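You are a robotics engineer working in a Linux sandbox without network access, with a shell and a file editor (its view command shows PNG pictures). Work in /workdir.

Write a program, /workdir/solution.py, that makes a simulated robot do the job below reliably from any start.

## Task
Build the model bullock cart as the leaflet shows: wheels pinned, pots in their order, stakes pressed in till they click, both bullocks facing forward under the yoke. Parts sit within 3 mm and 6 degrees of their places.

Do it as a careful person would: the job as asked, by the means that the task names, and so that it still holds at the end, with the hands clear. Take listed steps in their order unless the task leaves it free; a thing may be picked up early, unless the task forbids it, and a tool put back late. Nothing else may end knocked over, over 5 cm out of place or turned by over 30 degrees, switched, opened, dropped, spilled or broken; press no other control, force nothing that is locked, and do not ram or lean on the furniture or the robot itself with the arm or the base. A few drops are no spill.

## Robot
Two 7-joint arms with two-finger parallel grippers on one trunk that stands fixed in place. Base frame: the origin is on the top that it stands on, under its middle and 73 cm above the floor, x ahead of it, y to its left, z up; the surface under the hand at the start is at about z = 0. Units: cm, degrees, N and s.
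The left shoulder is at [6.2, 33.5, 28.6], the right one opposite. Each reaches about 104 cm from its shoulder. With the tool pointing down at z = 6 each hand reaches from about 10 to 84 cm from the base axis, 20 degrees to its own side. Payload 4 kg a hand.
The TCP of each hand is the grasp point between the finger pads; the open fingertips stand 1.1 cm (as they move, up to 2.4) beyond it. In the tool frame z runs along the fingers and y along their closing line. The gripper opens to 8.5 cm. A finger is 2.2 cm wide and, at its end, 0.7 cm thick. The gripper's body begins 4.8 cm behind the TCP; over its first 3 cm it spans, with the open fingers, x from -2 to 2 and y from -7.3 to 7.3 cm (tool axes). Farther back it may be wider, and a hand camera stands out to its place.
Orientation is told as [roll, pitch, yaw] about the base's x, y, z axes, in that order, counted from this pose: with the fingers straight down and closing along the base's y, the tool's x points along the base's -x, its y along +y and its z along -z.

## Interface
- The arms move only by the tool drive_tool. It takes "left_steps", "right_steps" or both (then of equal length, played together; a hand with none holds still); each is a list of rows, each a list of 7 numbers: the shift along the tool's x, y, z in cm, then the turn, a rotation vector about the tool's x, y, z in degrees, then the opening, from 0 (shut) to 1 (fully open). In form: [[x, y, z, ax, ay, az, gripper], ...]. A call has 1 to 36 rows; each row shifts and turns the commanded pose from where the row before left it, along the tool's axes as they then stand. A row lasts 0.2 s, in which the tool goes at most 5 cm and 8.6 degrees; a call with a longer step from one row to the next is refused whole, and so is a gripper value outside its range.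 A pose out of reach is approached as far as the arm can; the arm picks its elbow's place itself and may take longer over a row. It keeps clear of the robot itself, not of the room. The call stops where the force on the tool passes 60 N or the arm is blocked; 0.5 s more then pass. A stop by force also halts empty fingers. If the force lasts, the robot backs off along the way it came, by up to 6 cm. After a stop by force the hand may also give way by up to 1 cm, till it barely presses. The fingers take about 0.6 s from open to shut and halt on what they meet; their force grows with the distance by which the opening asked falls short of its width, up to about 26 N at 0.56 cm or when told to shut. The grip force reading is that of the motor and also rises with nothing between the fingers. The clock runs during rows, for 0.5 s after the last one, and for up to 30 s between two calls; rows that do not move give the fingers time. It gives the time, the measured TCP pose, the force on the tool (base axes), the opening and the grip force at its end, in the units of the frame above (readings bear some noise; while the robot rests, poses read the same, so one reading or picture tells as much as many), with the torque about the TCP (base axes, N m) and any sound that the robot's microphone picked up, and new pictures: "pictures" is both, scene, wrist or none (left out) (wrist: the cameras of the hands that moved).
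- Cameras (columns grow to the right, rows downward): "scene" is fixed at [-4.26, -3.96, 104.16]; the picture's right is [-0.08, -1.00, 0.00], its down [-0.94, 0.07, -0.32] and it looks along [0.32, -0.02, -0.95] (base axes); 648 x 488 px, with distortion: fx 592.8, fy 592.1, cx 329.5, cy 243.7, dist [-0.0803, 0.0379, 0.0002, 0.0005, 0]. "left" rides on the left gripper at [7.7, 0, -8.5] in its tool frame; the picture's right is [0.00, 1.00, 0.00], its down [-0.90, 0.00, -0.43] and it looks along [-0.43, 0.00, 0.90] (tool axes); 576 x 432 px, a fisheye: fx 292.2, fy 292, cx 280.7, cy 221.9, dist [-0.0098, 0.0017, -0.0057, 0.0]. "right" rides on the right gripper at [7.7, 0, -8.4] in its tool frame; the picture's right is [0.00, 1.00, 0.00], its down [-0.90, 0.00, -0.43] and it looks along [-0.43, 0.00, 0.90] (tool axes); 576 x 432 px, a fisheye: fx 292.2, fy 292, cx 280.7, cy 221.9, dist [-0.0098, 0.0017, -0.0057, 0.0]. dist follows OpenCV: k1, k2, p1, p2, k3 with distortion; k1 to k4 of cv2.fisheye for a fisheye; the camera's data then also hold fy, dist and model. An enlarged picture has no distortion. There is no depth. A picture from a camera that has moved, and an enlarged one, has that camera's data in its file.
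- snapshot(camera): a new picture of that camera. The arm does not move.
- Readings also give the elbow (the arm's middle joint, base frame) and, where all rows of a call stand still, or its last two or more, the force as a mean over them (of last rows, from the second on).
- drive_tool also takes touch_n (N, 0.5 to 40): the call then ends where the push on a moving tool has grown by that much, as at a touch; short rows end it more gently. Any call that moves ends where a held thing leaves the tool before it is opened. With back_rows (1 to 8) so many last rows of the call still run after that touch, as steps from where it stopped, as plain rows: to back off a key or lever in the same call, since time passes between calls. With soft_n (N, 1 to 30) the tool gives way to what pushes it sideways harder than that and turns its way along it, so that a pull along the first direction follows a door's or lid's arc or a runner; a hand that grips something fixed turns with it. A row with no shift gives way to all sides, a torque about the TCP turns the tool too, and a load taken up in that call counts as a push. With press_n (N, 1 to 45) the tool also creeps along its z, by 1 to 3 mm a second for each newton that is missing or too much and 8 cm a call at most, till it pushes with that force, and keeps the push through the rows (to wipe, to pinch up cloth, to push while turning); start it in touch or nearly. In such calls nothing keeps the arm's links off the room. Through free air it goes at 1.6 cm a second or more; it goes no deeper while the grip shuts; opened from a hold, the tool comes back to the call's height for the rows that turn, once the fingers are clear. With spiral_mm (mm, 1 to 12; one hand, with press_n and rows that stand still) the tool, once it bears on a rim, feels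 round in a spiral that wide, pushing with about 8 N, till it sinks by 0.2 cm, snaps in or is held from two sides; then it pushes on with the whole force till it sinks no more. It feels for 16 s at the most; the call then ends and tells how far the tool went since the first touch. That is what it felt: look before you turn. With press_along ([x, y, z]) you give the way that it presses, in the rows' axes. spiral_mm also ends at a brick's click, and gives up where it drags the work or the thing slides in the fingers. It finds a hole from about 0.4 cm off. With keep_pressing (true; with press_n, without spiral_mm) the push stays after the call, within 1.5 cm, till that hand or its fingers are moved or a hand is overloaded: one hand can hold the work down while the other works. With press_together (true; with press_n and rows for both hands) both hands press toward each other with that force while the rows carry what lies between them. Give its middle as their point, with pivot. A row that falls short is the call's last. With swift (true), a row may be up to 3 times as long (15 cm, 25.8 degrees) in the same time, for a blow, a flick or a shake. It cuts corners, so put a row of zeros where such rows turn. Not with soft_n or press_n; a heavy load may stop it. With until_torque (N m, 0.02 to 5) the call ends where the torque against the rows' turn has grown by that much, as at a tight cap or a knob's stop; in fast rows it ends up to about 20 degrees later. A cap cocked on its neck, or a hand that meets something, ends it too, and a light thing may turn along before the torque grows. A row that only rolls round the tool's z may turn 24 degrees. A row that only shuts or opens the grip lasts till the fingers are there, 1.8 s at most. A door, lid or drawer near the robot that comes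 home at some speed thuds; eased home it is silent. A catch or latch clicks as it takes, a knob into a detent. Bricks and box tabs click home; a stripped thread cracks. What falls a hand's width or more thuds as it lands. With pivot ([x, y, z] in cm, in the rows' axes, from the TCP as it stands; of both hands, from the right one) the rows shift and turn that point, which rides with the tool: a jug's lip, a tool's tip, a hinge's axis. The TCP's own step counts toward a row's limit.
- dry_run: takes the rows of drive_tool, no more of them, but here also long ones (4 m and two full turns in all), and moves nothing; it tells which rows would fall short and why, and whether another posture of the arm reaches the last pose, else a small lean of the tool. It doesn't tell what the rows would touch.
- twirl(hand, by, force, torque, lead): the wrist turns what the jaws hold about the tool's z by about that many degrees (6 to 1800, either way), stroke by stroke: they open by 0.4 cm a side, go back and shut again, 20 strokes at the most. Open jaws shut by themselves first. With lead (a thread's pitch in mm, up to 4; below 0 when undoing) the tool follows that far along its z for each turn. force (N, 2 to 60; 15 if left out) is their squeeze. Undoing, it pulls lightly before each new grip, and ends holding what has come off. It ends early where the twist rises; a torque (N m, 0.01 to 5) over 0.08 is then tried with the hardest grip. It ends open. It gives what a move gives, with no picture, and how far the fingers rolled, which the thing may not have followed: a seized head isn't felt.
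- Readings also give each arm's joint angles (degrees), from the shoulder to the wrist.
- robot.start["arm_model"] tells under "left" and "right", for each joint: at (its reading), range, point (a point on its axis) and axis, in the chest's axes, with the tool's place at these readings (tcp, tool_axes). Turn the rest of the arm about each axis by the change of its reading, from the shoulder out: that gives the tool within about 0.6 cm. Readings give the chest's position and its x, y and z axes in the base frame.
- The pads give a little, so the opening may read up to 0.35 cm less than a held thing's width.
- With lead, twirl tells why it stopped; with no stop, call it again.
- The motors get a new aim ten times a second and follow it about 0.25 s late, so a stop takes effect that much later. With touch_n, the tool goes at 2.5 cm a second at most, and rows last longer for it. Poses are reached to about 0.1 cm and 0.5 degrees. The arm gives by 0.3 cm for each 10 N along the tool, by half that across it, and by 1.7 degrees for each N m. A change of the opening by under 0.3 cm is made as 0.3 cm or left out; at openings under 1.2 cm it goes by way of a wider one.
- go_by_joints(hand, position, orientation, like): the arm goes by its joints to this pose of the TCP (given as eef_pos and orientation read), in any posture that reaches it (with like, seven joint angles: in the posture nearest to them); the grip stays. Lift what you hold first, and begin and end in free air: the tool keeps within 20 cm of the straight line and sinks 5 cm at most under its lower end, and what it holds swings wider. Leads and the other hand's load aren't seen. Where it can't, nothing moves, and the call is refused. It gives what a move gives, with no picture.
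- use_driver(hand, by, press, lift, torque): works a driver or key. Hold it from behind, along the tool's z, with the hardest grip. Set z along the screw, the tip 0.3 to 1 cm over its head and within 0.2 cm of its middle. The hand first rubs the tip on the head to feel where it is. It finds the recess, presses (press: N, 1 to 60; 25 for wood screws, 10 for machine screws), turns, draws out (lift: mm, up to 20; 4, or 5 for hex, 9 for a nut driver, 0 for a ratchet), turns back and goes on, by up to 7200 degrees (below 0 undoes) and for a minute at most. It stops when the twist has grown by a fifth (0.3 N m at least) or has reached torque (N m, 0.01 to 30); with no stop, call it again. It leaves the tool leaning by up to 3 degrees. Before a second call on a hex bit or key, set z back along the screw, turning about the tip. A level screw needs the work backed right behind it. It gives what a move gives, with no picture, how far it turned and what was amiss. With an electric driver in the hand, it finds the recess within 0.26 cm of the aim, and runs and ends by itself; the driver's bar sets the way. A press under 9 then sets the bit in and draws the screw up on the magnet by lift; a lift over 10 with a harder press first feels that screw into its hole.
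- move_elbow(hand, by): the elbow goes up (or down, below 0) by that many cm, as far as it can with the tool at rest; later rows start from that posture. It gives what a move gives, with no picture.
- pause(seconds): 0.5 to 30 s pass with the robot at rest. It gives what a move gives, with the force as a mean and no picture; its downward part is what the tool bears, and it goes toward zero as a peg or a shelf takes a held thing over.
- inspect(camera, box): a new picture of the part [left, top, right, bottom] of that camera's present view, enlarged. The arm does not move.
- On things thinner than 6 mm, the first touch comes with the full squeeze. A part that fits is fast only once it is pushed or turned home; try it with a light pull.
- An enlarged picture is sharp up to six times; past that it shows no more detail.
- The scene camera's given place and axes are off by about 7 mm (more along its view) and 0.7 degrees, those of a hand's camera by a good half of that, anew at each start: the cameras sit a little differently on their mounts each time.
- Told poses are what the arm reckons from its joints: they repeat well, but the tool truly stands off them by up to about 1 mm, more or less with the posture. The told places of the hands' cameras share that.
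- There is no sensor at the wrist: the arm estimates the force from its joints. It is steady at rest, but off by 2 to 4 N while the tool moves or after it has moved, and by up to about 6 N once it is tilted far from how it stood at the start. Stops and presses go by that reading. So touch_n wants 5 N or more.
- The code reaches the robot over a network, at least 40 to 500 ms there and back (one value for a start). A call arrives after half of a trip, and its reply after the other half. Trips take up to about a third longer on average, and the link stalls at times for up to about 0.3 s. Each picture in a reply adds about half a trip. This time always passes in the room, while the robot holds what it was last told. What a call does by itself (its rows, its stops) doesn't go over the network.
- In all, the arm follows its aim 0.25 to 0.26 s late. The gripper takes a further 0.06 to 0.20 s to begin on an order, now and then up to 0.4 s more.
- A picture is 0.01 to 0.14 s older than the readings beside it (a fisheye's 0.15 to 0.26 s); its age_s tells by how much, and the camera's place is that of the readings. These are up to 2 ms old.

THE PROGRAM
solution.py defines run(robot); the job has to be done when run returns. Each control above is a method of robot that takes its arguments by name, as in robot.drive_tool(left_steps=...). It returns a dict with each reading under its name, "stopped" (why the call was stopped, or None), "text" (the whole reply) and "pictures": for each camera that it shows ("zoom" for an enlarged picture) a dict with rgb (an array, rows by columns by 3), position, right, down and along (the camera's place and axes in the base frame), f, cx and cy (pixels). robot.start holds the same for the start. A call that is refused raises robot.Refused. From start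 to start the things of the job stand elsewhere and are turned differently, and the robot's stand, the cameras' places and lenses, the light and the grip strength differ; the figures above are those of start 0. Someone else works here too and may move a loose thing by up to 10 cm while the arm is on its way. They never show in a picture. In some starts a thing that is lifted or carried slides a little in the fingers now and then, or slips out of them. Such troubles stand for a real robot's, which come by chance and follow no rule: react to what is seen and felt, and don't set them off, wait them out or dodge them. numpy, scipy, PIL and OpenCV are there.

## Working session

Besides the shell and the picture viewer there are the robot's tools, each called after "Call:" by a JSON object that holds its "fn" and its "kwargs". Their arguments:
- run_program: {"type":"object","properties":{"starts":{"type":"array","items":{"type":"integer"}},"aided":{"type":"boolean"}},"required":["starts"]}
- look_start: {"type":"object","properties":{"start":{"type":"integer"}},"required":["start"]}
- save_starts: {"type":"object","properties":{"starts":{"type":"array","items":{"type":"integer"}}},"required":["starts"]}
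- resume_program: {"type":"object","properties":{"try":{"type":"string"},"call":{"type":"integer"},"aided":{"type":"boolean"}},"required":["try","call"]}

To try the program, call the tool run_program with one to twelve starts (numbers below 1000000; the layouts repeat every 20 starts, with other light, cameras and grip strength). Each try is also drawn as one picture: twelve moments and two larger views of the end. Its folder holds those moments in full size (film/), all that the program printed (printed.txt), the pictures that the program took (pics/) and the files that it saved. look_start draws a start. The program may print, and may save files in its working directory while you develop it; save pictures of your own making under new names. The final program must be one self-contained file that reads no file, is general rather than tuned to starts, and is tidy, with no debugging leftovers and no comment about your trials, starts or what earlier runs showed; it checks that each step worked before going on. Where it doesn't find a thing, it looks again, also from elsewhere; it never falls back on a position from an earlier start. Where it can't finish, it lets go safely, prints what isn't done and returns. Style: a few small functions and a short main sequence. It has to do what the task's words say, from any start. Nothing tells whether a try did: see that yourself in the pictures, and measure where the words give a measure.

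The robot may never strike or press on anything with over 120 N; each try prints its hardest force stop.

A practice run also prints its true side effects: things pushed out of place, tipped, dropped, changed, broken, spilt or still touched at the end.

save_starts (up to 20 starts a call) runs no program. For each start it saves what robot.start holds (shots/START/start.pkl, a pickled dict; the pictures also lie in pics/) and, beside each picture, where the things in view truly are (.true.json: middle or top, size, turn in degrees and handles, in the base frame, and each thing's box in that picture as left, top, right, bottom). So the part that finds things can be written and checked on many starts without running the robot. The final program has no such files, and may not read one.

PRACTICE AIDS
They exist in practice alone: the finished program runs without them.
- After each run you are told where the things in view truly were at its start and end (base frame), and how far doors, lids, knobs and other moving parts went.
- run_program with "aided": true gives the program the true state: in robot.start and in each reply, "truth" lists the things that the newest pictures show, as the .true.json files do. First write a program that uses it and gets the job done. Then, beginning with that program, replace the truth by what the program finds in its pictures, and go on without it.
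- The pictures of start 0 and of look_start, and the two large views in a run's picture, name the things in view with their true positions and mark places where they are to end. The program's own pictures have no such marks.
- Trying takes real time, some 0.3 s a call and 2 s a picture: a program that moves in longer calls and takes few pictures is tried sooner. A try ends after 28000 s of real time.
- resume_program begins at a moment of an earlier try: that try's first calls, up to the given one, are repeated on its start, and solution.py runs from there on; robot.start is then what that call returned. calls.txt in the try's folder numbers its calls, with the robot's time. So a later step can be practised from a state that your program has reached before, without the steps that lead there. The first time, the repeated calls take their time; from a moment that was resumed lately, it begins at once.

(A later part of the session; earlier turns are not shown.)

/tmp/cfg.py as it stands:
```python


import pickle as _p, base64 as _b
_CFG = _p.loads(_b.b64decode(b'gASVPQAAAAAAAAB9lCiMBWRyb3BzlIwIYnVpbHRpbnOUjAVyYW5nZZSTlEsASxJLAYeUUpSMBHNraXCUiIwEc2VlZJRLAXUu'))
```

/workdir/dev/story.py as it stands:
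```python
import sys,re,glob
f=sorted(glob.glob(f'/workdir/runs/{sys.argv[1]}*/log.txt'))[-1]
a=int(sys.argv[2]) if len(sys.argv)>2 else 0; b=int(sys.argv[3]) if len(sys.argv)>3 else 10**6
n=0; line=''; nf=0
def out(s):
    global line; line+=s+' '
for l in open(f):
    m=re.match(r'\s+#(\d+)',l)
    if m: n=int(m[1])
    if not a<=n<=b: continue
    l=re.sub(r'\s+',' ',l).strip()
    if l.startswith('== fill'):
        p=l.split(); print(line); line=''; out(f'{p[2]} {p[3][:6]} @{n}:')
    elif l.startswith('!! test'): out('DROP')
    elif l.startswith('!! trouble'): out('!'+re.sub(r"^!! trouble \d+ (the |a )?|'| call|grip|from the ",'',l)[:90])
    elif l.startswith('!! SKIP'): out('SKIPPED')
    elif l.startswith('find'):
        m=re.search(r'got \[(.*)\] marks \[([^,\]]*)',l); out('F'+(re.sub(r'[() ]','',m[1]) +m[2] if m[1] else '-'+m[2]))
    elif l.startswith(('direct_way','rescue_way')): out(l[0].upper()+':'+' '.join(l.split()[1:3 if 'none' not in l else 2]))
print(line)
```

```bash
cd /workdir; for s in 18 11; do python3 dev/story.py 023_start$s 60 | cut -c1-300; done; python3 dev/judge.py 023 -q
```

```text
0 wheel @71: D:0.00 l DROP !wheel slipped left hands  85 [insert, approach, _hover, open_to] 
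0 wheel @113: F[30.7,0.5,5.1],[0.59,0.81,0.0],00.08 F[30.6,0.7,4.3],[0.6,0.72,0.35],np.int6460.63 D:0.77 l 
1 wheel @163: D:0.31 l DROP !wheel slipped left hands  176 [insert, approach, _hover, open_to] 
1 wheel @204: F[38.1,-0.2,1.0],[-0.0,0.0,1.0],np.int6430.6 F[38.1,-0.2,1.0],[-0.0,0.0,1.0],np.int6460.56 D:none R:0.33 l 
2 linchp @272: D:1.23 l D:1.36 l DROP !linchpin slipped left hands  287 [insert, approach, _hover, open_to] 
2 linchp @316: F[26.0,7.2,1.2],[0.65,0.76,-0.0],np.int6430.66 D:none R:9.01 l !linchpin cannot be handed over 338 [fetch, pass_over] 
2 linchp @373: F[11.9,-11.9,0.6],[-1.0,-0.01,-0.0],np.int6430.77 D:none R:0.82 l 
3 linchp @455: D:1.16 l DROP !linchpin slipped left hands  470 [insert, approach, _hover, open_to] 
3 linchp @498: F[27.2,9.9,1.2],[-0.51,0.86,-0.0],np.int6430.66 D:none R:7.53 l !linchpin cannot be handed over 521 [fetch, pass_over] 
3 linchp @555: F[11.9,-18.0,0.6],[-1.0,-0.01,-0.0],np.int6430.71 D:5.88 l R:0.82 l 
4 orange @625: D:0.00 r DROP !orange pot slipped right hands  638 [insert, approach, _hover, open_to] 
4 orange @666: F[40.1,-10.5,1.6],[-0.98,0.19,-0.0],np.int6430.74 F[40.1,-10.6,1.6],[-0.98,0.19,-0.0],np.int6460.8 D:none R:0.00 l 
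5 purple @732: D:0.00 r DROP !purple pot slipped right hands  745 [insert, approach, _hover, open_to] 
5 purple @774: F[41.5,-26.7,1.7],[-0.1,0.99,0.0],np.int6430.52 D:4.75 l R:2.03 l !purple pot slipped left hands  796 [fetch, move, follow, order] 
5 purple @824: F[40.5,-27.2,2.2],[0.2,0.96,-0.2],np.int6430.58 D:none R:0.78 r 
6 teal @880: D:0.00 r DROP !teal pot slipped right hands  895 [insert, approach, _hover, open_to] 
6 teal @924: F[37.2,-25.2,1.6],[-0.08,1.0,0.01],np.int6430.64 D:4.45 l R:0.04 r 
7 stake @978: D:0.00 l DROP !stake slipped left hands  991 [insert, approach, _hover, open_to] 
7 stake @1020: F[32.7,14.9,1.2],[-0.38,-0.93,-0.0],np.int6430.64 F[32.7,14.9,1.2],[-0.38,-0.93,-0.0],np.int6460.63 D:none R:1.09 l 
8 stake @1096: D:0.16 l DROP !stake slipped left hands  1111 [insert, approach, _hover, open_to] 
8 stake @1140: F[35.5,15.0,1.2],[0.46,0.89,-0.0],np.int6430.54 D:none R:0.70 l 
9 stake @1203: D:0.45 l DROP !stake slipped left hands  1218 [insert, approach, _hover, open_to] 
9 stake @1245: F[30.9,19.4,1.2],[0.91,-0.4,-0.0],np.int6430.59 D:none R:none D:0.44 l 
10 stake @1293: D:none R:none D:0.68 l DROP !stake slipped left hands  1306 [insert, approach, _hover, open_to] 
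10 stake @1334: F[16.2,16.0,1.1],[-0.16,0.98,0.16],np.int6430.53 F[16.2,16.0,1.1],[-0.13,0.98,0.16],np.int6460.68 D:none D:none R:none R:1.72 l 
11 stake @1409: D:none R:none D:2.63 l DROP !stake slipped left hands  1424 [insert, approach, _hover, open_to] 
11 stake @1452: F[18.5,-0.1,2.5],[-0.17,0.82,-0.55],np.int6430.72 D:none D:none R:none R:1.31 r 
12 stake @1520: D:none R:none !there is no way to take the stake 1520 [fetch, choose] 
12 stake @1549: D:none R:none !there is no way to take the stake 1549 [fetch, choose] 
12 stake @1578: D:none R:none !there is no way to take the stake 1578 [fetch, choose] 
12 stake @1606: D:none R:none !there is no way to take the stake 1606 [fetch, choose] 
12 stake @1635: D:none R:none !there is no way to take the stake 1635 [fetch, choose] 
12 stake @1664: D:none R:none !there is no way to take the stake 1664 [fetch, choose] 
12 stake @1692: D:none R:none !there is no way to take the stake 1692 [fetch, choose] 
12 stake @1720: D:none R:none !there is no way to take the stake 1720 [fetch, choose] SKIPPED 
13 rail @1749: D:0.76 r DROP !rail slipped right hands  1764 [insert, approach, _hover, open_to] 
13 rail @1793: F[29.6,-18.5,2.2],[-0.65,0.76,-0.0],np.int6430.92 F[29.6,-18.5,2.2],[-0.65,0.76,-0.0],np.int6460.92 D:none R:3.34 l !rail is not where it was 1836 [fetch, pass_over, grasp] 
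13 rail @1873: F[11.7,-19.3,1.6],[-0.02,-1.0,-0.05],np.int6430.96 F[11.7,-20.3,1.4],[-0.0,0.99,0.16],np.int6460.96 D:none R:0.24 l 
14 rail @1940: D:1.57 r DROP !rail slipped right hands  1953 [insert, approach, _hover, open_to] 
14 rail @1981: F[39.3,-36.3,1.5],[-0.09,-0.11,0.99],np.int6430.88 F[39.3,-36.2,1.6],[-0.04,-0.14,0.99],np.int6460.92 D:0.10 r 
15 bulloc @2031: D:none D:none R:3.63 r R:4.49 r !bullock is not where it was 2038 [fetch, grasp] 
15 bulloc @2066: F[18.4,-43.4,0.6],[0.0,0.0,1.0],np.int6430.49 F[18.4,-43.4,0.6],[0.0,0.0,1.0],np.int6460.54 D:none R:4.47 r DROP !bullock slipped right hands  2106 [fetch, pass_over, go, _hover] 
15 bulloc @2135: F- F- F[39.2,-30.7,1.5],[0.0,0.0,1.0],00.06 F[39.2,-30.7,1.5],[0.0,0.0,1.0],00.05 F[39.2,-30.7,1.5],[0.0,0.0,1.0],00.05 F- F[24.3,-15.9,2.6],[1.0,0.05,0.0],00.07 F- F[15.8,-31.3,0.0],[0.0,0.0,1.0],00.13 F[24.6,-21.0,9.6],[1.0,0.05,0.0],00.03 F- F- F[38.9,-30.1,1.5],[0.0,0.0,1.0],00.
15 bulloc @2431: F- F- F[33.9,-43.0,1.0],[0.63,-0.76,0.14],np.int6410.19 F[39.2,-30.1,0.6],[0.0,0.0,1.0],00.06 F[39.2,-30.7,1.5],[0.0,0.0,1.0],00.06 F- F[15.8,-31.0,0.0],[0.0,0.0,1.0],00.13 F[24.6,-21.0,9.6],[1.0,0.05,0.0],00.03 F- F- F- F[26.7,-16.4,2.6],[-0.99,-0.16,0.0],00.04 F- F[39.2,-30.7,1.5]
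15 bulloc @2722: F[39.2,-30.7,1.5],[0.0,0.0,1.0],00.05 F[39.2,-30.7,1.5],[0.0,0.0,1.0],00.06 F[39.2,-30.7,1.5],[0.0,0.0,1.0],00.06 F[39.2,-30.7,1.5],[0.0,0.0,1.0],00.08 F[39.2,-30.7,1.5],[0.0,0.0,1.0],00.06 F[39.2,-30.7,1.5],[0.0,0.0,1.0],00.06 F[34.6,-28.5,1.1],[0.21,-0.98,0.0],00.04 F[39.2,-30.7,1
15 bulloc @3104: F- F- F[32.5,-47.2,1.7],[0.88,0.47,0.0],00.17 F[34.9,-26.5,2.6],[0.88,0.47,0.0],00.06 F[39.2,-30.7,1.5],[0.0,0.0,1.0],00.05 F- F[15.8,-31.3,0.0],[0.0,0.0,1.0],00.1 F[24.6,-21.0,9.6],[1.0,0.05,0.0],00.03 F- F- F- F[26.7,-16.4,2.6],[-0.99,-0.16,0.0],00.04 F- F[39.2,-30.7,1.5],[0.0,0.0
15 bulloc @3399: F[39.2,-30.7,1.5],[0.0,0.0,1.0],00.04 F[39.2,-30.7,1.5],[0.0,0.0,1.0],00.06 F[39.2,-30.7,1.5],[0.0,0.0,1.0],00.05 F[39.2,-30.7,1.5],[0.0,0.0,1.0],00.08 F[39.2,-30.7,1.5],[0.0,0.0,1.0],00.06 F[39.2,-30.7,1.5],[0.0,0.0,1.0],00.05 F[34.3,-28.5,1.1],[0.21,-0.98,0.0],00.05 F[39.2,-30.7,1
15 bulloc @3741: F- F- F[32.3,-43.8,2.7],[0.99,0.13,-0.03],np.int6400.2 F[38.9,-29.5,0.6],[0.0,0.0,1.0],00.07 F[39.2,-30.7,1.5],[0.0,0.0,1.0],00.06 F- F[15.8,-31.0,0.0],[0.0,0.0,1.0],00.15 F- F[25.3,-21.3,9.6],[-1.0,0.05,0.0],00.03 F- F- F[26.2,-16.5,2.6],[0.99,0.16,0.0],00.03 F- F[39.2,-30.7,1.5],[
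17 yoke @4037: D:0.77 r DROP !yoke slipped right hands  4052 [insert, approach, _hover, open_to] 
17 yoke @4080: F[27.3,-31.3,1.5],[0.0,0.0,1.0],np.int6430.81 D:1.13 l 

0 wheel @65: D:0.00 l DROP !wheel slipped left hands  78 [insert, approach, _hover, open_to] 
0 wheel @106: F[41.8,25.0,2.2],[-0.0,-0.03,1.0],np.int6430.62 D:none R:0.33 l 
1 wheel @160: D:0.49 l DROP !wheel slipped left hands  175 [insert, approach, _hover, open_to] 
0 wheel @204: F[32.4,24.1,2.2],[-0.0,-0.03,1.0],np.int6430.6 D:none R:0.33 l !wheel is not where it was 235 [fetch, pass_over, grasp] 
0 wheel @273: F[22.9,-0.7,1.2],[-0.02,0.0,1.0],np.int6430.55 D:0.15 l 
1 wheel @313: D:none R:0.33 l 
2 linchp @355: D:1.23 l D:1.33 l DROP !linchpin slipped left hands  370 [insert, approach, _hover, open_to] 
2 linchp @398: F[43.1,-15.2,2.4],[0.0,0.0,1.0],np.int6410.68 F[23.9,-16.0,0.7],[0.41,0.83,-0.38],np.int6460.39 F[23.9,-16.0,0.7],[0.62,0.78,-0.09],np.int6460.58 D:none R:none D:1.33 l 
3 linchp @475: D:none R:none !there is no way to take the linchpin 475 [fetch, choose] 
3 linchp @506: D:none R:none !there is no way to take the linchpin 506 [fetch, choose] 
3 linchp @534: D:none R:none !there is no way to take the linchpin 534 [fetch, choose] 
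3 linchp @561: D:none R:none !there is no way to take the linchpin 561 [fetch, choose] 
3 linchp @589: D:none R:none !there is no way to take the linchpin 589 [fetch, choose] 
3 linchp @617: D:none R:none !there is no way to take the linchpin 617 [fetch, choose] 
3 linchp @644: D:none R:none !there is no way to take the linchpin 644 [fetch, choose] 
3 linchp @673: D:none R:none !there is no way to take the linchpin 673 [fetch, choose] SKIPPED 
4 orange @701: D:0.04 r !orange pot is not where it was 705 [fetch, grasp] 
4 orange @732: F[47.4,-23.0,0.6],[-0.0,-0.0,1.0],np.int6430.58 D:0.04 r DROP !orange pot slipped right hands  758 [insert, approach, _hover, open_to] 
4 orange @786: F[50.4,13.1,2.2],[0.36,0.91,-0.19],np.int6430.66 F[50.4,13.1,2.2],[0.36,0.91,-0.19],np.int6460.55 D:none R:1.04 l 
5 purple @854: D:0.00 r !purple pot is not where it was 858 [fetch, grasp] 
5 purple @885: F[46.6,-35.4,0.6],[0.0,-0.0,1.0],np.int6430.64 D:0.00 r DROP !purple pot slipped right hands  910 [insert, approach, _hover, open_to] 
5 purple @937: F[44.1,-25.3,2.2],[0.28,0.96,-0.03],np.int6430.74 D:4.92 r R:0.74 r 
6 teal @992: D:0.00 r !teal pot is not where it was 999 [fetch, grasp] 
6 teal @1028: F[47.0,-29.2,0.6],[0.0,0.0,1.0],np.int6430.66 D:0.00 r DROP !teal pot slipped right hands  1053 [insert, approach, _hover, open_to] 
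6 teal @1082: F[53.9,-28.8,2.2],[-0.29,0.94,-0.19],np.int6430.66 F[54.0,-28.8,2.2],[-0.29,0.94,-0.19],np.int6460.81 D:none R:0.45 r 
7 stake @1150: D:0.00 l DROP !stake slipped left hands  1164 [insert, approach, _hover, open_to] 
7 stake @1192: F[46.6,40.7,1.2],[-0.4,-0.92,-0.0],np.int6430.65 D:5.11 l R:0.78 l 
8 stake @1264: D:0.35 l DROP !stake slipped left hands  1279 [insert, approach, _hover, open_to] 
8 stake @1306: F[43.4,36.7,1.1],[-0.25,-0.88,0.41],np.int6430.74 D:3.32 l 
9 stake @1358: D:0.05 l DROP !stake slipped left hands  1371 [insert, approach, _hover, open_to] 
9 stake @1398: F[44.9,24.5,0.6],[0.9,-0.44,-0.0],np.int6430.73 D:none R:1.09 l 
10 stake @1466: D:0.01 l DROP !stake slipped left hands  1481 [insert, approach, _hover, open_to] 
10 stake @1509: F[32.8,43.3,1.5],[0.0,-0.0,1.0],np.int6430.82 D:0.01 l 
11 stake @1558: D:0.43 l DROP !stake slipped left hands  1571 [insert, approach, _hover, open_to] 
11 stake @1598: F[53.3,-28.8,0.6],[0.36,-0.93,-0.0],np.int6410.77 F[43.9,20.0,0.5],[0.13,-0.92,0.37],np.int6430.68 F[43.8,20.0,0.3],[0.1,-0.92,0.39],np.int6430.86 D:none R:7.73 l !stake cannot be handed over 1649 [fetch, pass_over] 
11 stake @1683: F[11.7,-6.9,0.6],[0.01,-1.0,-0.0],np.int6420.85 D:none R:0.70 l 
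12 stake @1747: D:0.44 l DROP !stake slipped left hands  1762 [insert, approach, _hover, open_to] 
12 stake @1790: F[51.1,7.6,0.6],[0.47,0.88,-0.0],np.int6430.66 F[52.7,10.6,0.6],[-0.47,-0.88,-0.0],np.int6460.8 D:none R:none !there is no way to take the stake 1816 [fetch, choose] 
12 stake @1845: D:none R:none !there is no way to take the stake 1845 [fetch, choose] 
12 stake @1874: D:none R:none !there is no way to take the stake 1874 [fetch, choose] 
12 stake @1903: D:none R:none !there is no way to take the stake 1903 [fetch, choose] 
12 stake @1930: D:none R:none !there is no way to take the stake 1930 [fetch, choose] 
12 stake @1958: D:none R:none !there is no way to take the stake 1958 [fetch, choose] 
12 stake @1985: D:none R:none !there is no way to take the stake 1985 [fetch, choose] SKIPPED 
13 rail @2014: D:1.38 r D:0.53 r !rail is not where it was 2018 [fetch, grasp] 
13 rail @2046: F[31.3,-31.0,0.6],[-0.0,0.0,1.0],np.int6430.88 D:none R:none D:none R:none !there is no way to take the rail 2059 [fetch, choose] 
13 rail @2087: D:none R:none D:none R:none !there is no way to take the rail 2087 [fetch, choose] 
13 rail @2114: D:none R:none D:none R:none !there is no way to take the rail 2114 [fetch, choose] 
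13 rail @2143: D:none R:none D:none R:none !there is no way to take the rail 2143 [fetch, choose] 
13 rail @2171: D:none R:none D:none R:none !there is no way to take the rail 2171 [fetch, choose] 
13 rail @2199: D:none R:none D:none R:none !there is no way to take the rail 2199 [fetch, choose] 
13 rail @2227: D:none R:none D:none R:none !there is no way to take the rail 2227 [fetch, choose] SKIPPED 
15 bulloc @2255: D:0.53 r !bullock is not where it was 2259 [fetch, grasp] 
15 bulloc @2286: F[28.6,-21.0,0.6],[0.0,0.0,1.0],np.int6430.49 D:2.52 r DROP !bullock slipped right hands  2311 [insert, approach, _hover, open_to] 
15 bulloc @2339: F[32.8,-12.7,1.5],[-0.75,-0.64,0.16],np.int6430.67 F[32.8,-12.7,1.6],[-0.75,-0.64,0.15],np.int6460.52 D:none R:0.38 r 
16 bulloc @2404: D:0.59 r !bullock is not where it was 2410 [fetch, grasp] 
16 bulloc @2438: F[28.3,-26.2,0.6],[0.0,0.0,1.0],np.int6430.54 D:1.22 r DROP !bullock slipped right hands  2463 [insert, approach, _hover, open_to] 
16 bulloc @2492: F[35.4,-23.2,2.6],[0.65,0.76,0.0],np.int6430.66 D:none R:0.59 r !bullock is not where it was 2525 [fetch, pass_over, grasp] 
16 bulloc @2561: F[14.7,16.6,1.1],[-1.0,0.01,-0.0],np.int6430.7 D:none R:0.18 r !bullock is not where it was 2597 [fetch, pass_over, grasp] 
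16 bulloc @2632: F[15.5,18.5,1.1],[-1.0,-0.01,-0.01],np.int6430.72 D:none R:0.18 r !bullock is not where it was 2666 [fetch, pass_over, grasp] 
16 bulloc @2703: F[15.4,18.6,1.1],[-1.0,-0.0,-0.01],np.int6430.74 D:none R:0.18 r !bullock is not where it was 2738 [fetch, pass_over, grasp] 
16 bulloc @2773: F[15.5,18.5,1.1],[-1.0,-0.0,-0.01],np.int6430.73 D:none R:0.18 r 
17 yoke @2826: D:0.60 r DROP !yoke slipped right hands  2841 [insert, approach, _hover, open_to] 
17 yoke @2868: F[41.8,-26.3,0.6],[0.0,0.0,1.0],np.int6430.89 D:0.63 r 
023_start11 2942 calls 0s wheel0:0.04/149 wheel1:0.01/27 linch2:0.05/4 linchpin3? rail13? rail14? worst 0.13 yoke
023_start18 4246 calls 0s wheel0:0.04/4 wheel1:0.05/150 linch2:0.05/4 linch3:0.12/4 rail13:0.09/180 bullock15? bullock16? yoke17:0.10/180 worst 0.15 purple pot
```

```bash
cd /workdir; ls; wc -l src/*; cat build.sh; cat dev/mk.py
```

```text
__pycache__
build.sh
dev
pics
runs
shots
solution.py
src
start0
v
   72 src/a_head.py
  156 src/b_shape.py
  119 src/c_parts.py
  114 src/d_kinds.py
  164 src/e_view.py
  129 src/f_find.py
  163 src/g_arm.py
  214 src/h_plan.py
  217 src/i_site.py
  324 src/j_work.py
 1672 total
#!/bin/bash
cd /workdir; cat src/[a-z]_*.py "$@" > solution.py; python3 -m py_compile solution.py && wc -l solution.py
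# usage: mk.py [key=value ...] [from=run:tag[:index]]   builds a dev solution.py
import sys,pickle,base64,glob,subprocess
cfg={}
def states(run):
    f=open(sorted(glob.glob(f'/workdir/runs/{run}*/states.pkl'))[-1],'rb'); out=[]
    while True:
        try: out.append(pickle.load(f))
        except EOFError: return out
for a in sys.argv[1:]:
    k,v=a.split('=',1)
    if k=='from':
        run,call=v.split(':'); s=[s for s in states(run) if str(s['call'])==call or s['tag']==call.replace('_',' ')][0]
        cfg['state']=s; cfg['offset']=s['call']; print('resume',run,s['tag'],'call',s['call'])
    else: cfg[k]=eval(v)
open('/tmp/cfg.py','w').write('\n\nimport pickle as _p, base64 as _b\n_CFG = _p.loads(_b.b64decode(%r))\n'%base64.b64encode(pickle.dumps(cfg)))
subprocess.run(['/workdir/build.sh','/tmp/cfg.py','/workdir/dev/wrap.py'])
```

```bash
cd /workdir; cat src/a_head.py src/b_shape.py src/c_parts.py src/d_kinds.py
```

```text
"""Builds the model bullock cart with two arms, guided by the hand cameras. Units: cm, degrees, N."""
import itertools
from collections import Counter
from dataclasses import dataclass, field, replace
from functools import cached_property, lru_cache

import cv2
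import numpy as np
from scipy.ndimage import gaussian_filter1d, maximum_filter
from scipy.spatial import ConvexHull
from scipy.spatial.distance import cdist
from scipy.spatial.transform import Rotation

X, Y, Z = np.eye(3)


class Trouble(Exception):
    """A step did not work."""


class NoWay(Trouble):
    """A hand cannot get to where it should."""


# ---------------------------------------------------------------- poses (4 x 4 matrices)

def unit(v):
    return v / np.maximum(np.linalg.norm(v, axis=-1, keepdims=True), 1e-9)


def frame(position=(0, 0, 0), axes=np.eye(3)):
    pose = np.eye(4)
    pose[:3, :3], pose[:3, 3] = axes, position
    return pose


def shift(x=0.0, y=0.0, z=0.0):
    return frame((x, y, z))


def turn(axis, degrees):
    return frame(axes=Rotation.from_rotvec(np.radians(degrees) * np.asarray(axis)).as_matrix())


def inverse(pose):
    return frame(-pose[:3, :3].T @ pose[:3, 3], pose[:3, :3].T)


def placed(pose, points):
    return np.asarray(points) @ pose[:3, :3].T + pose[:3, 3]


def nudged(pose, step):
    """The pose shifted by step[:3] and turned about its own origin by step[3:], along the outer axes."""
    return frame(pose[:3, 3] + step[:3], Rotation.from_rotvec(step[3:], degrees=True).as_matrix() @ pose[:3, :3])


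def step_between(a, b):
    """The step that nudges pose a into pose b."""
    return np.r_[b[:3, 3] - a[:3, 3], Rotation.from_matrix(b[:3, :3] @ a[:3, :3].T).as_rotvec(degrees=True)]


def alike(a, b, distance):
    """Whether two poses lie within this distance and eight degrees of each other."""
    return np.linalg.norm(a[:3, 3] - b[:3, 3]) < distance and np.trace(a[:3, :3].T @ b[:3, :3]) > 2.98


def angle_between(u, v):
    return np.degrees(np.arccos(np.clip(unit(u) @ unit(v), -1, 1)))


FINGERS_DOWN = turn(Y, 180)


# ---------------------------------------------------------------- shapes

# Each paint's hue, its tolerance (degrees) and its least strength, measured from the colour of bare wood.
HUES = {"red": (-10, 18, 0.35), "pink": (28, 12, 0.3), "purple": (74, 16, 0.3), "blue": (120, 16, 0.35),
        "teal": (171, 13, 0.3), "green": (-155, 18, 0.25), "yellow": (-77, 14, 0.33), "orange": (-44, 13, 0.33),
        "white": (130, 45, 0.08)}
PAINTS = ["plain", *HUES]


class Shape:
    """A rigid thing: points on its edges to match in pictures, and convex blocks that stand for its bulk."""

    def __init__(self, edges=np.zeros((0, 14)), blocks=()):
        self.edges, self.blocks = edges, list(blocks)
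        self.points, self.tangents, self.side_a, self.side_b = (edges[:, i:i + 3] for i in (0, 3, 6, 9))
        self.paints, self.weights = edges[:, 12].astype(int), edges[:, 13]

    def __add__(self, other):
        return Shape(np.vstack([self.edges, other.edges]), self.blocks + other.blocks)

    def at(self, pose):
        directions = (self.edges[:, 3:12].reshape(-1, 3) @ pose[:3, :3].T).reshape(-1, 9)
        edges = np.hstack([placed(pose, self.points), directions, self.edges[:, 12:]])
        return Shape(edges, [block.at(pose) for block in self.blocks])

    def plain(self, weight):
        """The same shape without its paint, and with edges that count so much."""
        return Shape(self.edges * np.r_[np.ones(12), 0, weight], self.blocks)

    def bulk(self):
        return Shape(blocks=self.blocks)

    def corners(self):
        return np.vstack([block.corners for block in self.blocks])

    def coat(self, count=50):
        """Points just under the painted surface, each with its paint and weight."""
        painted = np.flatnonzero(self.paints)
        odds = self.weights[painted] / self.weights[painted].sum()
        picks = painted[np.searchsorted(np.cumsum(odds), (np.arange(count) + 0.5) / count)]
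        points = self.points[picks] - 0.25 * unit(self.side_a[picks] + self.side_b[picks])
        return np.c_[points, self.paints[picks], np.full(count, 1 / count)]


class Block:
    """A convex solid."""

    def __init__(self, corners, planes=None):
        self.corners = np.asarray(corners, float)
        self.planes = np.unique(ConvexHull(self.corners).equations.round(4), axis=0) if planes is None else planes
        self.middle = (self.corners.min(0) + self.corners.max(0)) / 2
        self.radius = np.linalg.norm(self.corners - self.middle, axis=1).max()

    def at(self, pose):
        return Block(placed(pose, self.corners), self.planes @ inverse(pose))

    def slimmed(self, by):
        """The block with its sides drawn in."""
        return Block(self.corners, self.planes + np.outer(1 - np.abs(self.planes[:, 2]), [0, 0, 0, by]))

    def distance(self, points):
        """About how far the points lie outside; below zero inside."""
        return (points @ self.planes[:, :3].T + self.planes[:, 3]).max(1)

    def hides(self, points, eye):
        at_points = points @ self.planes[:, :3].T + self.planes[:, 3] + 0.02
        at_eye = self.planes[:, :3] @ eye + self.planes[:, 3] + 0.02
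        crossing = at_points / np.where(np.abs(at_points - at_eye) < 1e-9, 1e-9, at_points - at_eye)
        enters = np.where(at_points > at_eye, crossing, 0).max(1)
        leaves = np.where(at_points <= at_eye, crossing, 1).min(1)
        return np.maximum(enters, 0) < np.minimum(leaves, 1)


def clearance(points, wants, blocks):
    """The least room that the points have to spare beyond what they want, up to 1 cm."""
    wants = np.broadcast_to(wants, len(points))
    gaps = cdist([block.middle for block in blocks], points) - [[block.radius] for block in blocks] - wants
    near = [(block, np.flatnonzero(row < 1)) for block, row in zip(blocks, gaps) if row.min() < 1]
    return min([1.0] + [(block.distance(points[which]) - wants[which]).min() for block, which in near])


def inside(points, blocks):
    return np.any([np.zeros(len(points), bool)] + [block.distance(points) < 0 for block in blocks], axis=0)


def together(shapes):
    return sum(shapes, Shape())


def mesh_edges(vertices, faces, paint, weight, spacing):
    """Points along every edge that two faces share, with the normals of both."""
    sides = {}
    for face in faces:
        ring = vertices[list(face)]
        normal = unit(np.cross(ring, np.roll(ring, -1, 0)).sum(0))
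        for pair in zip(face, face[1:] + face[:1]):
            sides.setdefault(tuple(sorted(pair)), []).append(normal)
    rows = []
    for (i, j), normals in sides.items():
        along = vertices[j] - vertices[i]
        length = np.linalg.norm(along)
        if len(normals) == 2 and length > 1e-6:
            count = int(length / spacing + 0.713) or 1
            share = weight * min(length / count / spacing, 1.0)
            for k in range(count):
                point = vertices[i] + along * (k + 0.5) / count
                rows.append(np.r_[point, along / length, normals[0], normals[1], PAINTS.index(paint), share])
    return np.array(rows)


def bands(rings, size):
    """Faces between successive rings of vertices."""
    return [(r * size + i, r * size + (i + 1) % size, (r + 1) * size + (i + 1) % size, (r + 1) * size + i)
            for r in range(rings - 1) for i in range(size)]


def circle(radius, z, sides):
    angles = np.arange(sides) * 2 * np.pi / sides
    return np.c_[radius * np.cos(angles), radius * np.sin(angles), np.full(sides, z)]


def column(radius, low, high):
    return Block(np.vstack([circle(radius, z, 12) for z in (low, high)]))


def lathe(profile, paint, cores=(), weight=1.0, sides=24, spacing=0.2):
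    """A body of revolution about z. The (radius, z) profile has the material on its left;
    each core (first, last) names a stretch of it that is convex."""
    vertices = np.vstack([circle(r, z, sides) for r, z in profile])
    blocks = [Block(np.vstack([circle(r, z, 12) for r, z in profile[a:b + 1]])) for a, b in cores]
    return Shape(mesh_edges(vertices, bands(len(profile), sides), paint, weight, spacing), blocks)


def prism(outline, low, high, paint, cores=None, weight=1.0, spacing=0.3):
    """An anticlockwise (x, y) outline drawn out along z; each core lists corners that span a convex piece."""
    n = len(outline)
    vertices = np.array([(x, y, z) for z in (low, high) for x, y in outline], float)
    faces = bands(2, n) + [tuple(range(n - 1, -1, -1)), tuple(range(n, 2 * n))]
    blocks = [Block(vertices[[i + k for i in core for k in (0, n)]]) for core in cores or [range(n)]]
    return Shape(mesh_edges(vertices, faces, paint, weight, spacing), blocks)


def box(xs, ys, zs, paint="plain", **style):
    return prism([(xs[0], ys[0]), (xs[1], ys[0]), (xs[1], ys[1]), (xs[0], ys[1])], *zs, paint, **style)


def hole(x, y, z, radius, paint="plain", **style):
    """The mouth of a hole in a face that looks up."""
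    return lathe([(radius + 0.1, z), (radius, z), (radius + 0.1, z - 0.01)], paint, **style).at(shift(x, y))


def peg(x, y, low, high, radius, paint="plain", **style):
    profile = [(radius, low), (radius, high - 0.3), (radius / 2, high), (0, high)]
    return lathe(profile, paint, [(0, 3)], sides=16, **style).at(shift(x, y))


# ---------------------------------------------------------------- the model's parts
# The cart's frame lies on the table under the middle of the deck: x forward, y to its left.
# Each part's frame is set so that the part goes home along its own -z.

TRAY_Z, BOARD_Z, AXLE_Z, POLE_Z, DECK_Z = 0.6, 1.5, 6.3, 8.1, 8.5
WELL_XS, STAKE_XS, STAKE_Y, PIN_Y, WHEEL_Y = (-4.6, 0, 4.6), (-6, 0, 6), 3.2, 7.65, 5.7
BULLOCK_X, BULLOCK_Y, YOKE_X = 14.1, 3.8, 18.3
SIDES = (-1, 1)


def cart_shape():
    axle = [(0, -8.7), (0.4, -8.7), (0.6, -8.4), (0.6, 8.4), (0.4, 8.7), (0, 8.7)]
    pieces = [box((-7.95, 24.95), (-7.45, 7.45), (0.08, BOARD_Z - 0.05), weight=0.3, spacing=0.6),
              box((-7.5, 7.5), (-4, 4), (7.1, DECK_Z)),
              box((-0.9, 0.9), (-4.5, 4.5), (5.4, 7.1)).bulk(),
              box((-1.0, 1.0), (-2.5, 2.5), (BOARD_Z, 5.4)).bulk(),
              lathe(axle, "plain", [(0, 5)], weight=0.5, spacing=0.3).at(shift(z=AXLE_Z) @ turn(X, 90)),
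              box((7.5, 17.5), (-0.48, 0.48), (7.2, POLE_Z)),
              box((17.5, 19.08), (-0.98, 0.98), (7.2, POLE_Z)),
              peg(YOKE_X, 0, POLE_Z, 9.7, 0.3)]
    pieces += [hole(x, 0, DECK_Z, 1.33) for x in WELL_XS]
    for side in SIDES:
        pieces += [hole(x, side * STAKE_Y, DECK_Z, 0.32, sides=16, weight=2) for x in STAKE_XS]
        pieces += [hole(0, side * PIN_Y, AXLE_Z + 0.575, 0.24, sides=16, weight=2)]
        pieces += [peg(BULLOCK_X + x, side * BULLOCK_Y, BOARD_Z, 2.6, 0.275, weight=2) for x in (-1.2, 1.2)]
    return together(pieces)


def wheel_shape():
    rim = [(3.6, -0.495), (4.4, -0.495), (4.49, -0.4), (4.49, 0.4), (4.4, 0.495), (3.6, 0.495), (3.6, -0.495)]
    hub = [(0.65, -1.1), (1.1, -1.1), (1.1, 1.1), (0.65, 1.1), (0.65, -1.1)]
    felloe = box((3.65, 4.35), (-1.1, 1.1), (-0.52, 0.52)).bulk()
    spokes = Shape(blocks=[column(3.6, -0.25, 0.25)])
    return together([lathe(rim, "red", sides=48, spacing=0.3), lathe(hub, "yellow", [(1, 2)]), spokes]
                    + [felloe.at(turn(Z, angle)) for angle in range(0, 360, 30)])


def pin_shape():
    profile = [(0, -1.6), (0.1, -1.6), (0.2, -1.33), (0.2, 0), (0.52, 0), (0.595, 0.08), (0.595, 1.05), (0.47, 1.2),
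               (0, 1.2)]
    return lathe(profile, "yellow", [(0, 3), (4, 8)], spacing=0.12)


def pot_shape(paint):
    profile = [(0, 0), (1.11, 0), (1.24, 0.19), (1.24, 1.05), (1.69, 1.99), (1.76, 2.29), (1.7, 2.67), (0.93, 3.8),
               (0.92, 4.25), (1.25, 4.62), (1.25, 4.98), (0, 4.98)]
    return lathe(profile, paint, [(0, 3), (3, 7), (7, 8), (8, 11)], sides=32)


def stake_shape():
    profile = [(0, -0.7), (0.17, -0.7), (0.31, -0.46), (0.31, 0), (0.59, 0.03), (0.59, 0.55), (0.52, 0.78),
               (0.59, 1.05), (0.59, 2.35), (0.52, 2.6), (0.59, 2.75), (0.59, 3.3), (0.275, 3.3), (0.275, 4.32),
               (0.14, 4.6), (0, 4.6)]
    return lathe(profile, "yellow", [(0, 3), (4, 11), (12, 15)], spacing=0.12)


def bar_shape(length, holes, paint):
    mouths = together(hole(x, 0, 0.5, 0.38, weight=2) for x in holes)
    bar = box((-length / 2, length / 2), (-0.692, 0.692), (-0.5, 0.5), paint)
    return (bar + mouths + mouths.at(turn(X, 180))).at(shift(z=0.5))


def bullock_shape():
    side = [(2.33, 0.5), (3.37, 0.5), (3.46, 2.85), (4.58, 3.44), (5.57, 4.85), (7.04, 4.52), (7.87, 5.0), (7.79, 5.62),
            (6.44, 7.25), (5.82, 7.28), (5.38, 6.22), (3.18, 6.2), (2.76, 7.15), (1.95, 7.28), (1.34, 6.26),
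            (-1.97, 6.08), (-3.11, 6.19), (-3.88, 5.52), (-3.7, 3.0), (-3.38, 0.5), (-2.33, 0.5), (-2.15, 2.52),
            (-1.66, 3.0), (1.58, 2.95), (2.24, 2.48)]
    cores = [(0, 1, 2, 23, 24), (18, 19, 20, 21, 22), (2, 3, 4, 10, 11, 14, 15, 16, 17, 18, 22, 23),
             (4, 5, 6, 7, 8, 9, 10), (11, 12, 13, 14)]
    horn = lathe([(0.2, 7.2), (0.09, 9.05)], "blue", [(0, 1)], sides=8).bulk()
    return together([prism(side, -0.96, 0.96, "plain", cores, weight=0.6).at(turn(X, 90)),
                     box((-2.0, 0.77), (-1.02, 1.02), (3.6, 6.34), "pink", weight=1.5),
                     box((-4, 4), (-1.13, 1.13), (0, 0.5), "green", weight=0.6),
                     horn.at(shift(6.05, 0.7)), horn.at(shift(6.05, -0.7))])


def tray_shape():
    long_side, short_side = (box((-half, half), (-0.22, 0.22), (0, 1.6), spacing=0.6) for half in (14.4, 10.4))
    corner = long_side.at(shift(y=10.2)) + short_side.at(shift(x=14.2) @ turn(Z, 90))
    return corner + corner.at(turn(Z, 180)) + box((-14, 14), (-10, 10), (0, TRAY_Z)).bulk()


def fingertip_z(width):
    """How far the fingertips stand beyond the TCP; they swing out as they shut."""
    return 1.2 + np.sqrt(5.7 ** 2 - (width / 2 - 0.55) ** 2) - np.sqrt(5.7 ** 2 - 3.7 ** 2)


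def finger_shape():
    """One finger, from the middle of its pad's tip."""
    corner = [(0.62 + 0.48 * np.cos(a), 0.48 * np.sin(a) - 0.48) for a in np.radians([0, 22.5, 45, 67.5, 90])]
    pad = prism([(-1.1, -3.75), (1.1, -3.75), *corner, *[(-x, z) for x, z in corner[::-1]]], -0.66, 0, "plain",
                spacing=0.2)
    back = prism([(-3.2, 0.66), (-0.65, 0.66), (-0.65, 1.15), (-1.14, 1.345), (-3.2, 1.345)], -0.7, 0.7, "plain",
                 spacing=0.2)
    return pad.at(turn(X, 90)) + back.at(turn(Y, -90))


FINGER = finger_shape()
PALM = together([box((-2, 2), (-2.2, 2.2), (-7.5, -4.8)), box((-3.8, 3.8), (-4.2, 4.2), (-19, -7.5)),
                 box((-5.9, -3.6), (-1.5, 1.5), (-13, -8.0))]).bulk()
CAMERA_AND_WRIST = box((3.8, 9.6), (-1.6, 1.6), (-13.5, -8.0)).blocks + [column(4.8, -36, -19)]


@lru_cache
def gripper_shape(width):
    """The gripper at this opening, in the tool's frame, without its camera."""
    y, z = width / 2, fingertip_z(width)
    knuckle = Block([(x, *p) for x in (-1.5, 1.5) for p in ((y + 0.15, z - 3.2), (y + 1.45, z - 3.2), (0.5, -8), (2, -8))])
    elbow = 7.0 + 0.05 * y
    link = Block([(x, *p) for x in (-1.4, 1.4)
                  for p in ((y + 1, z - 3.7), (y + 3.1, z - 4.6), (elbow, z - 9.8), (3, -9))])
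    finger = FINGER.at(shift(0, y, z)) + Shape(blocks=[knuckle, link])
    return finger + finger.at(turn(Z, 180)) + PALM


def hand_blocks(tool, width):
    return [block.at(tool) for block in gripper_shape(round(width, 1)).blocks + CAMERA_AND_WRIST]


# ---------------------------------------------------------------- kinds of things

SUPPORTS = (TRAY_Z, 0.0, BOARD_Z, DECK_Z)
SPINS = [turn(Z, angle) for angle in range(0, 360, 15)]


@dataclass(eq=False)
class Kind:
    """What all things of one sort share."""
    name: str
    shape: Shape
    stored: np.ndarray                                  # how it stands at first, but for its place and heading
    fallen: list = field(default_factory=list)          # the other ways in which it can lie
    rack: Shape = Shape()                               # what holds it while it stands so
    twins: list = field(default_factory=lambda: [np.eye(4)])        # turns that leave it looking the same
    pinches: list = field(default_factory=list)         # where the pads may hold it while it goes into its seat
    rescues: list = field(default_factory=list)         # where else, to lift it when it has fallen
    entry: float = 0.0                                  # how far it slides into its seat
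    coat: np.ndarray = None

    def __post_init__(self):
        self.coat = self.shape.coat() if self.coat is None else self.coat

    @property
    def round(self):
        return len(self.twins) >= len(SPINS)

    def rests(self):
        """One such thing in each of the ways in which it may be found, the first one as it is stored."""
        lowest = [placed(pose, self.shape.points)[:, 2].min() for pose in self.fallen]
        return [Thing(self, self.stored, self.rack)] + [Thing(self, shift(z=z - low) @ pose) for z in SUPPORTS
                                                        for pose, low in zip(self.fallen, lowest)]


@dataclass(eq=False)
class Thing:
    kind: Kind
    pose: np.ndarray
    extra: Shape = Shape()                              # bulk that goes with it: its rack, or what is built on it
    stray: bool = False                                 # whether it has left the place where it was stored

    @property
    def shape(self):
        return self.kind.shape + self.extra

    @property
    def blocks(self):
        return [block.at(self.pose) for block in self.shape.blocks]

    @property
    def coat(self):
        """The points of its coat that lie open, where they are now."""
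        coat = self.kind.coat[~inside(self.kind.coat[:, :3], self.extra.blocks)]
        return np.c_[placed(self.pose, coat[:, :3]), coat[:, 3], coat[:, 4] / coat[:, 4].clip(0).sum()]


def pattern(paint, painted, bare):
    """A coat made of points that show the paint and points that do not."""
    return np.array([(*point, PAINTS.index(paint), sign / len(painted))
                     for points, sign in ((painted, 1), (bare, -1)) for point in points])


def pinch(width, x=0.0, z=0.0, roll=0.0):
    """A place for the pads (its z is the way in, its y the closing line), and the thing's width there."""
    return shift(x, 0, z) @ turn(X, roll) @ FINGERS_DOWN, width


def bar_kind(name, length, holes, paint, pinch_xs):
    twins = [shift(z=0.5) @ turn(Z, a) @ turn(X, b) @ shift(z=-0.5) for a in (0, 180) for b in (0, 180)]
    rescues = [pinch(width, x, 0.5, roll) for x in (3, 0, length / 2 - 0.8) for width, roll in ((1.0, 90), (1.4, 0))]
    return Kind(name, bar_shape(length, holes, paint), shift(z=TRAY_Z), [np.eye(4), turn(X, 90)], twins=twins,
                pinches=[pinch(1.4, x, 0.9) for x in pinch_xs], rescues=rescues, entry=1.3 if len(holes) > 1 else 1.6)


def pot_kind(paint):
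    return Kind(paint + " pot", pot_shape(paint), shift(z=TRAY_Z), [np.eye(4), turn(Y, 77), turn(Y, 101), turn(Y, 180)],
                twins=SPINS, pinches=[pinch(2.5, z=4.75)], rescues=[pinch(3.5, z=2.2), pinch(2.5, z=0.2)], entry=0.8)


def cart_kind():
    green = [(x, 0, POLE_Z) for x in np.arange(8, 19, 0.5)] + [(x, y, 8.3) for x in WELL_XS for y in (-0.6, 0, 0.6)]
    bare = [(x, 0, DECK_Z) for x in (-6.8, -2.3, 2.3, 6.4, 6.8)] + [(x, 0, POLE_Z) for x in (19.8, 20.2, 20.6)]
    return Kind("cart", cart_shape(), np.eye(4), coat=pattern("green", green, bare))


def leaflet_kind():
    sheet = box((0.7, 30.5), (-21, 21), (-0.3, 0), spacing=0.6).at(LEAFLET_SLOPE)
    margins = [(1.2, y, 0) for y in np.linspace(-20, 20, 16)] + [(x, y, 0) for x in (3, 6, 9) for y in (-20, 20)]
    beside = [(x, y, 0) for x in (0.5, 2, 4) for y in (-22.5, 22.5)] + [(-1.2, y, 0) for y in np.linspace(-20, 20, 16)]
    return Kind("leaflet", sheet + Shape(blocks=[Block([*sheet.corners(), (18, -21, 0), (18, 21, 0)])]), np.eye(4),
                coat=pattern("white", placed(LEAFLET_SLOPE, margins), beside))


LEAFLET_SLOPE = turn(Y, -60)
LEAFLET = leaflet_kind()
CART = cart_kind()
TRAY = Kind("tray", tray_shape(), np.eye(4), coat=np.zeros((0, 5)))
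WHEEL = Kind("wheel", wheel_shape(), shift(z=5.1) @ turn(X, 90), [turn(X, 10), turn(X, 90)],
             box((-4, 4), (-5.1, -2.2), (-1.2, 1.2)).bulk(), SPINS + [spin @ turn(X, 180) for spin in SPINS],
             [(shift(x=4.1) @ turn(Y, -90) @ turn(Z, 90), 1.0)], [pinch(2.2, z=0.9)], 4.1)
PIN = Kind("linchpin", pin_shape(), shift(z=2.4), [turn(Y, 90), turn(Y, 180)],
           box((-1.1, 1.1), (-1.1, 1.1), (-2.4, 0)).bulk(), SPINS, [pinch(1.19, z=0.9)],
           [pinch(0.4, z=-1.3), pinch(2.8, z=-0.2, roll=90)], 1.6)
STAKE = Kind("stake", stake_shape(), shift(z=1.5), [turn(Y, 90)], box((-1.2, 1.2), (-1.2, 1.2), (-1.5, 0)).bulk(),
             SPINS, [pinch(1.19, z=2.3)], [pinch(1.19, z=0.2), pinch(1.19, z=1.0), pinch(5.3, z=1.95, roll=90)], 0.7)
POTS = {paint: pot_kind(paint) for paint in ("orange", "purple", "teal")}
RAIL = bar_kind("rail", 14.4, STAKE_XS, "blue", (2.3, 6.4))
YOKE = bar_kind("yoke", 11.6, [0], "red", [0])
BULLOCK = Kind("bullock", bullock_shape(), shift(z=TRAY_Z), [np.eye(4), turn(X, 90), turn(X, -90)],
               pinches=[pinch(2.0, x, z) for x, z in ((-0.6, 5.7), (2.4, 6.2), (4.3, 5.7))],
               rescues=[pinch(3.35, -0.3, 4.65, roll) for roll in (90, -90)], entry=1.1)
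KIT = {WHEEL: 2, BULLOCK: 2, RAIL: 2, YOKE: 1, **dict.fromkeys(POTS.values(), 1), STAKE: 6, PIN: 2}
```

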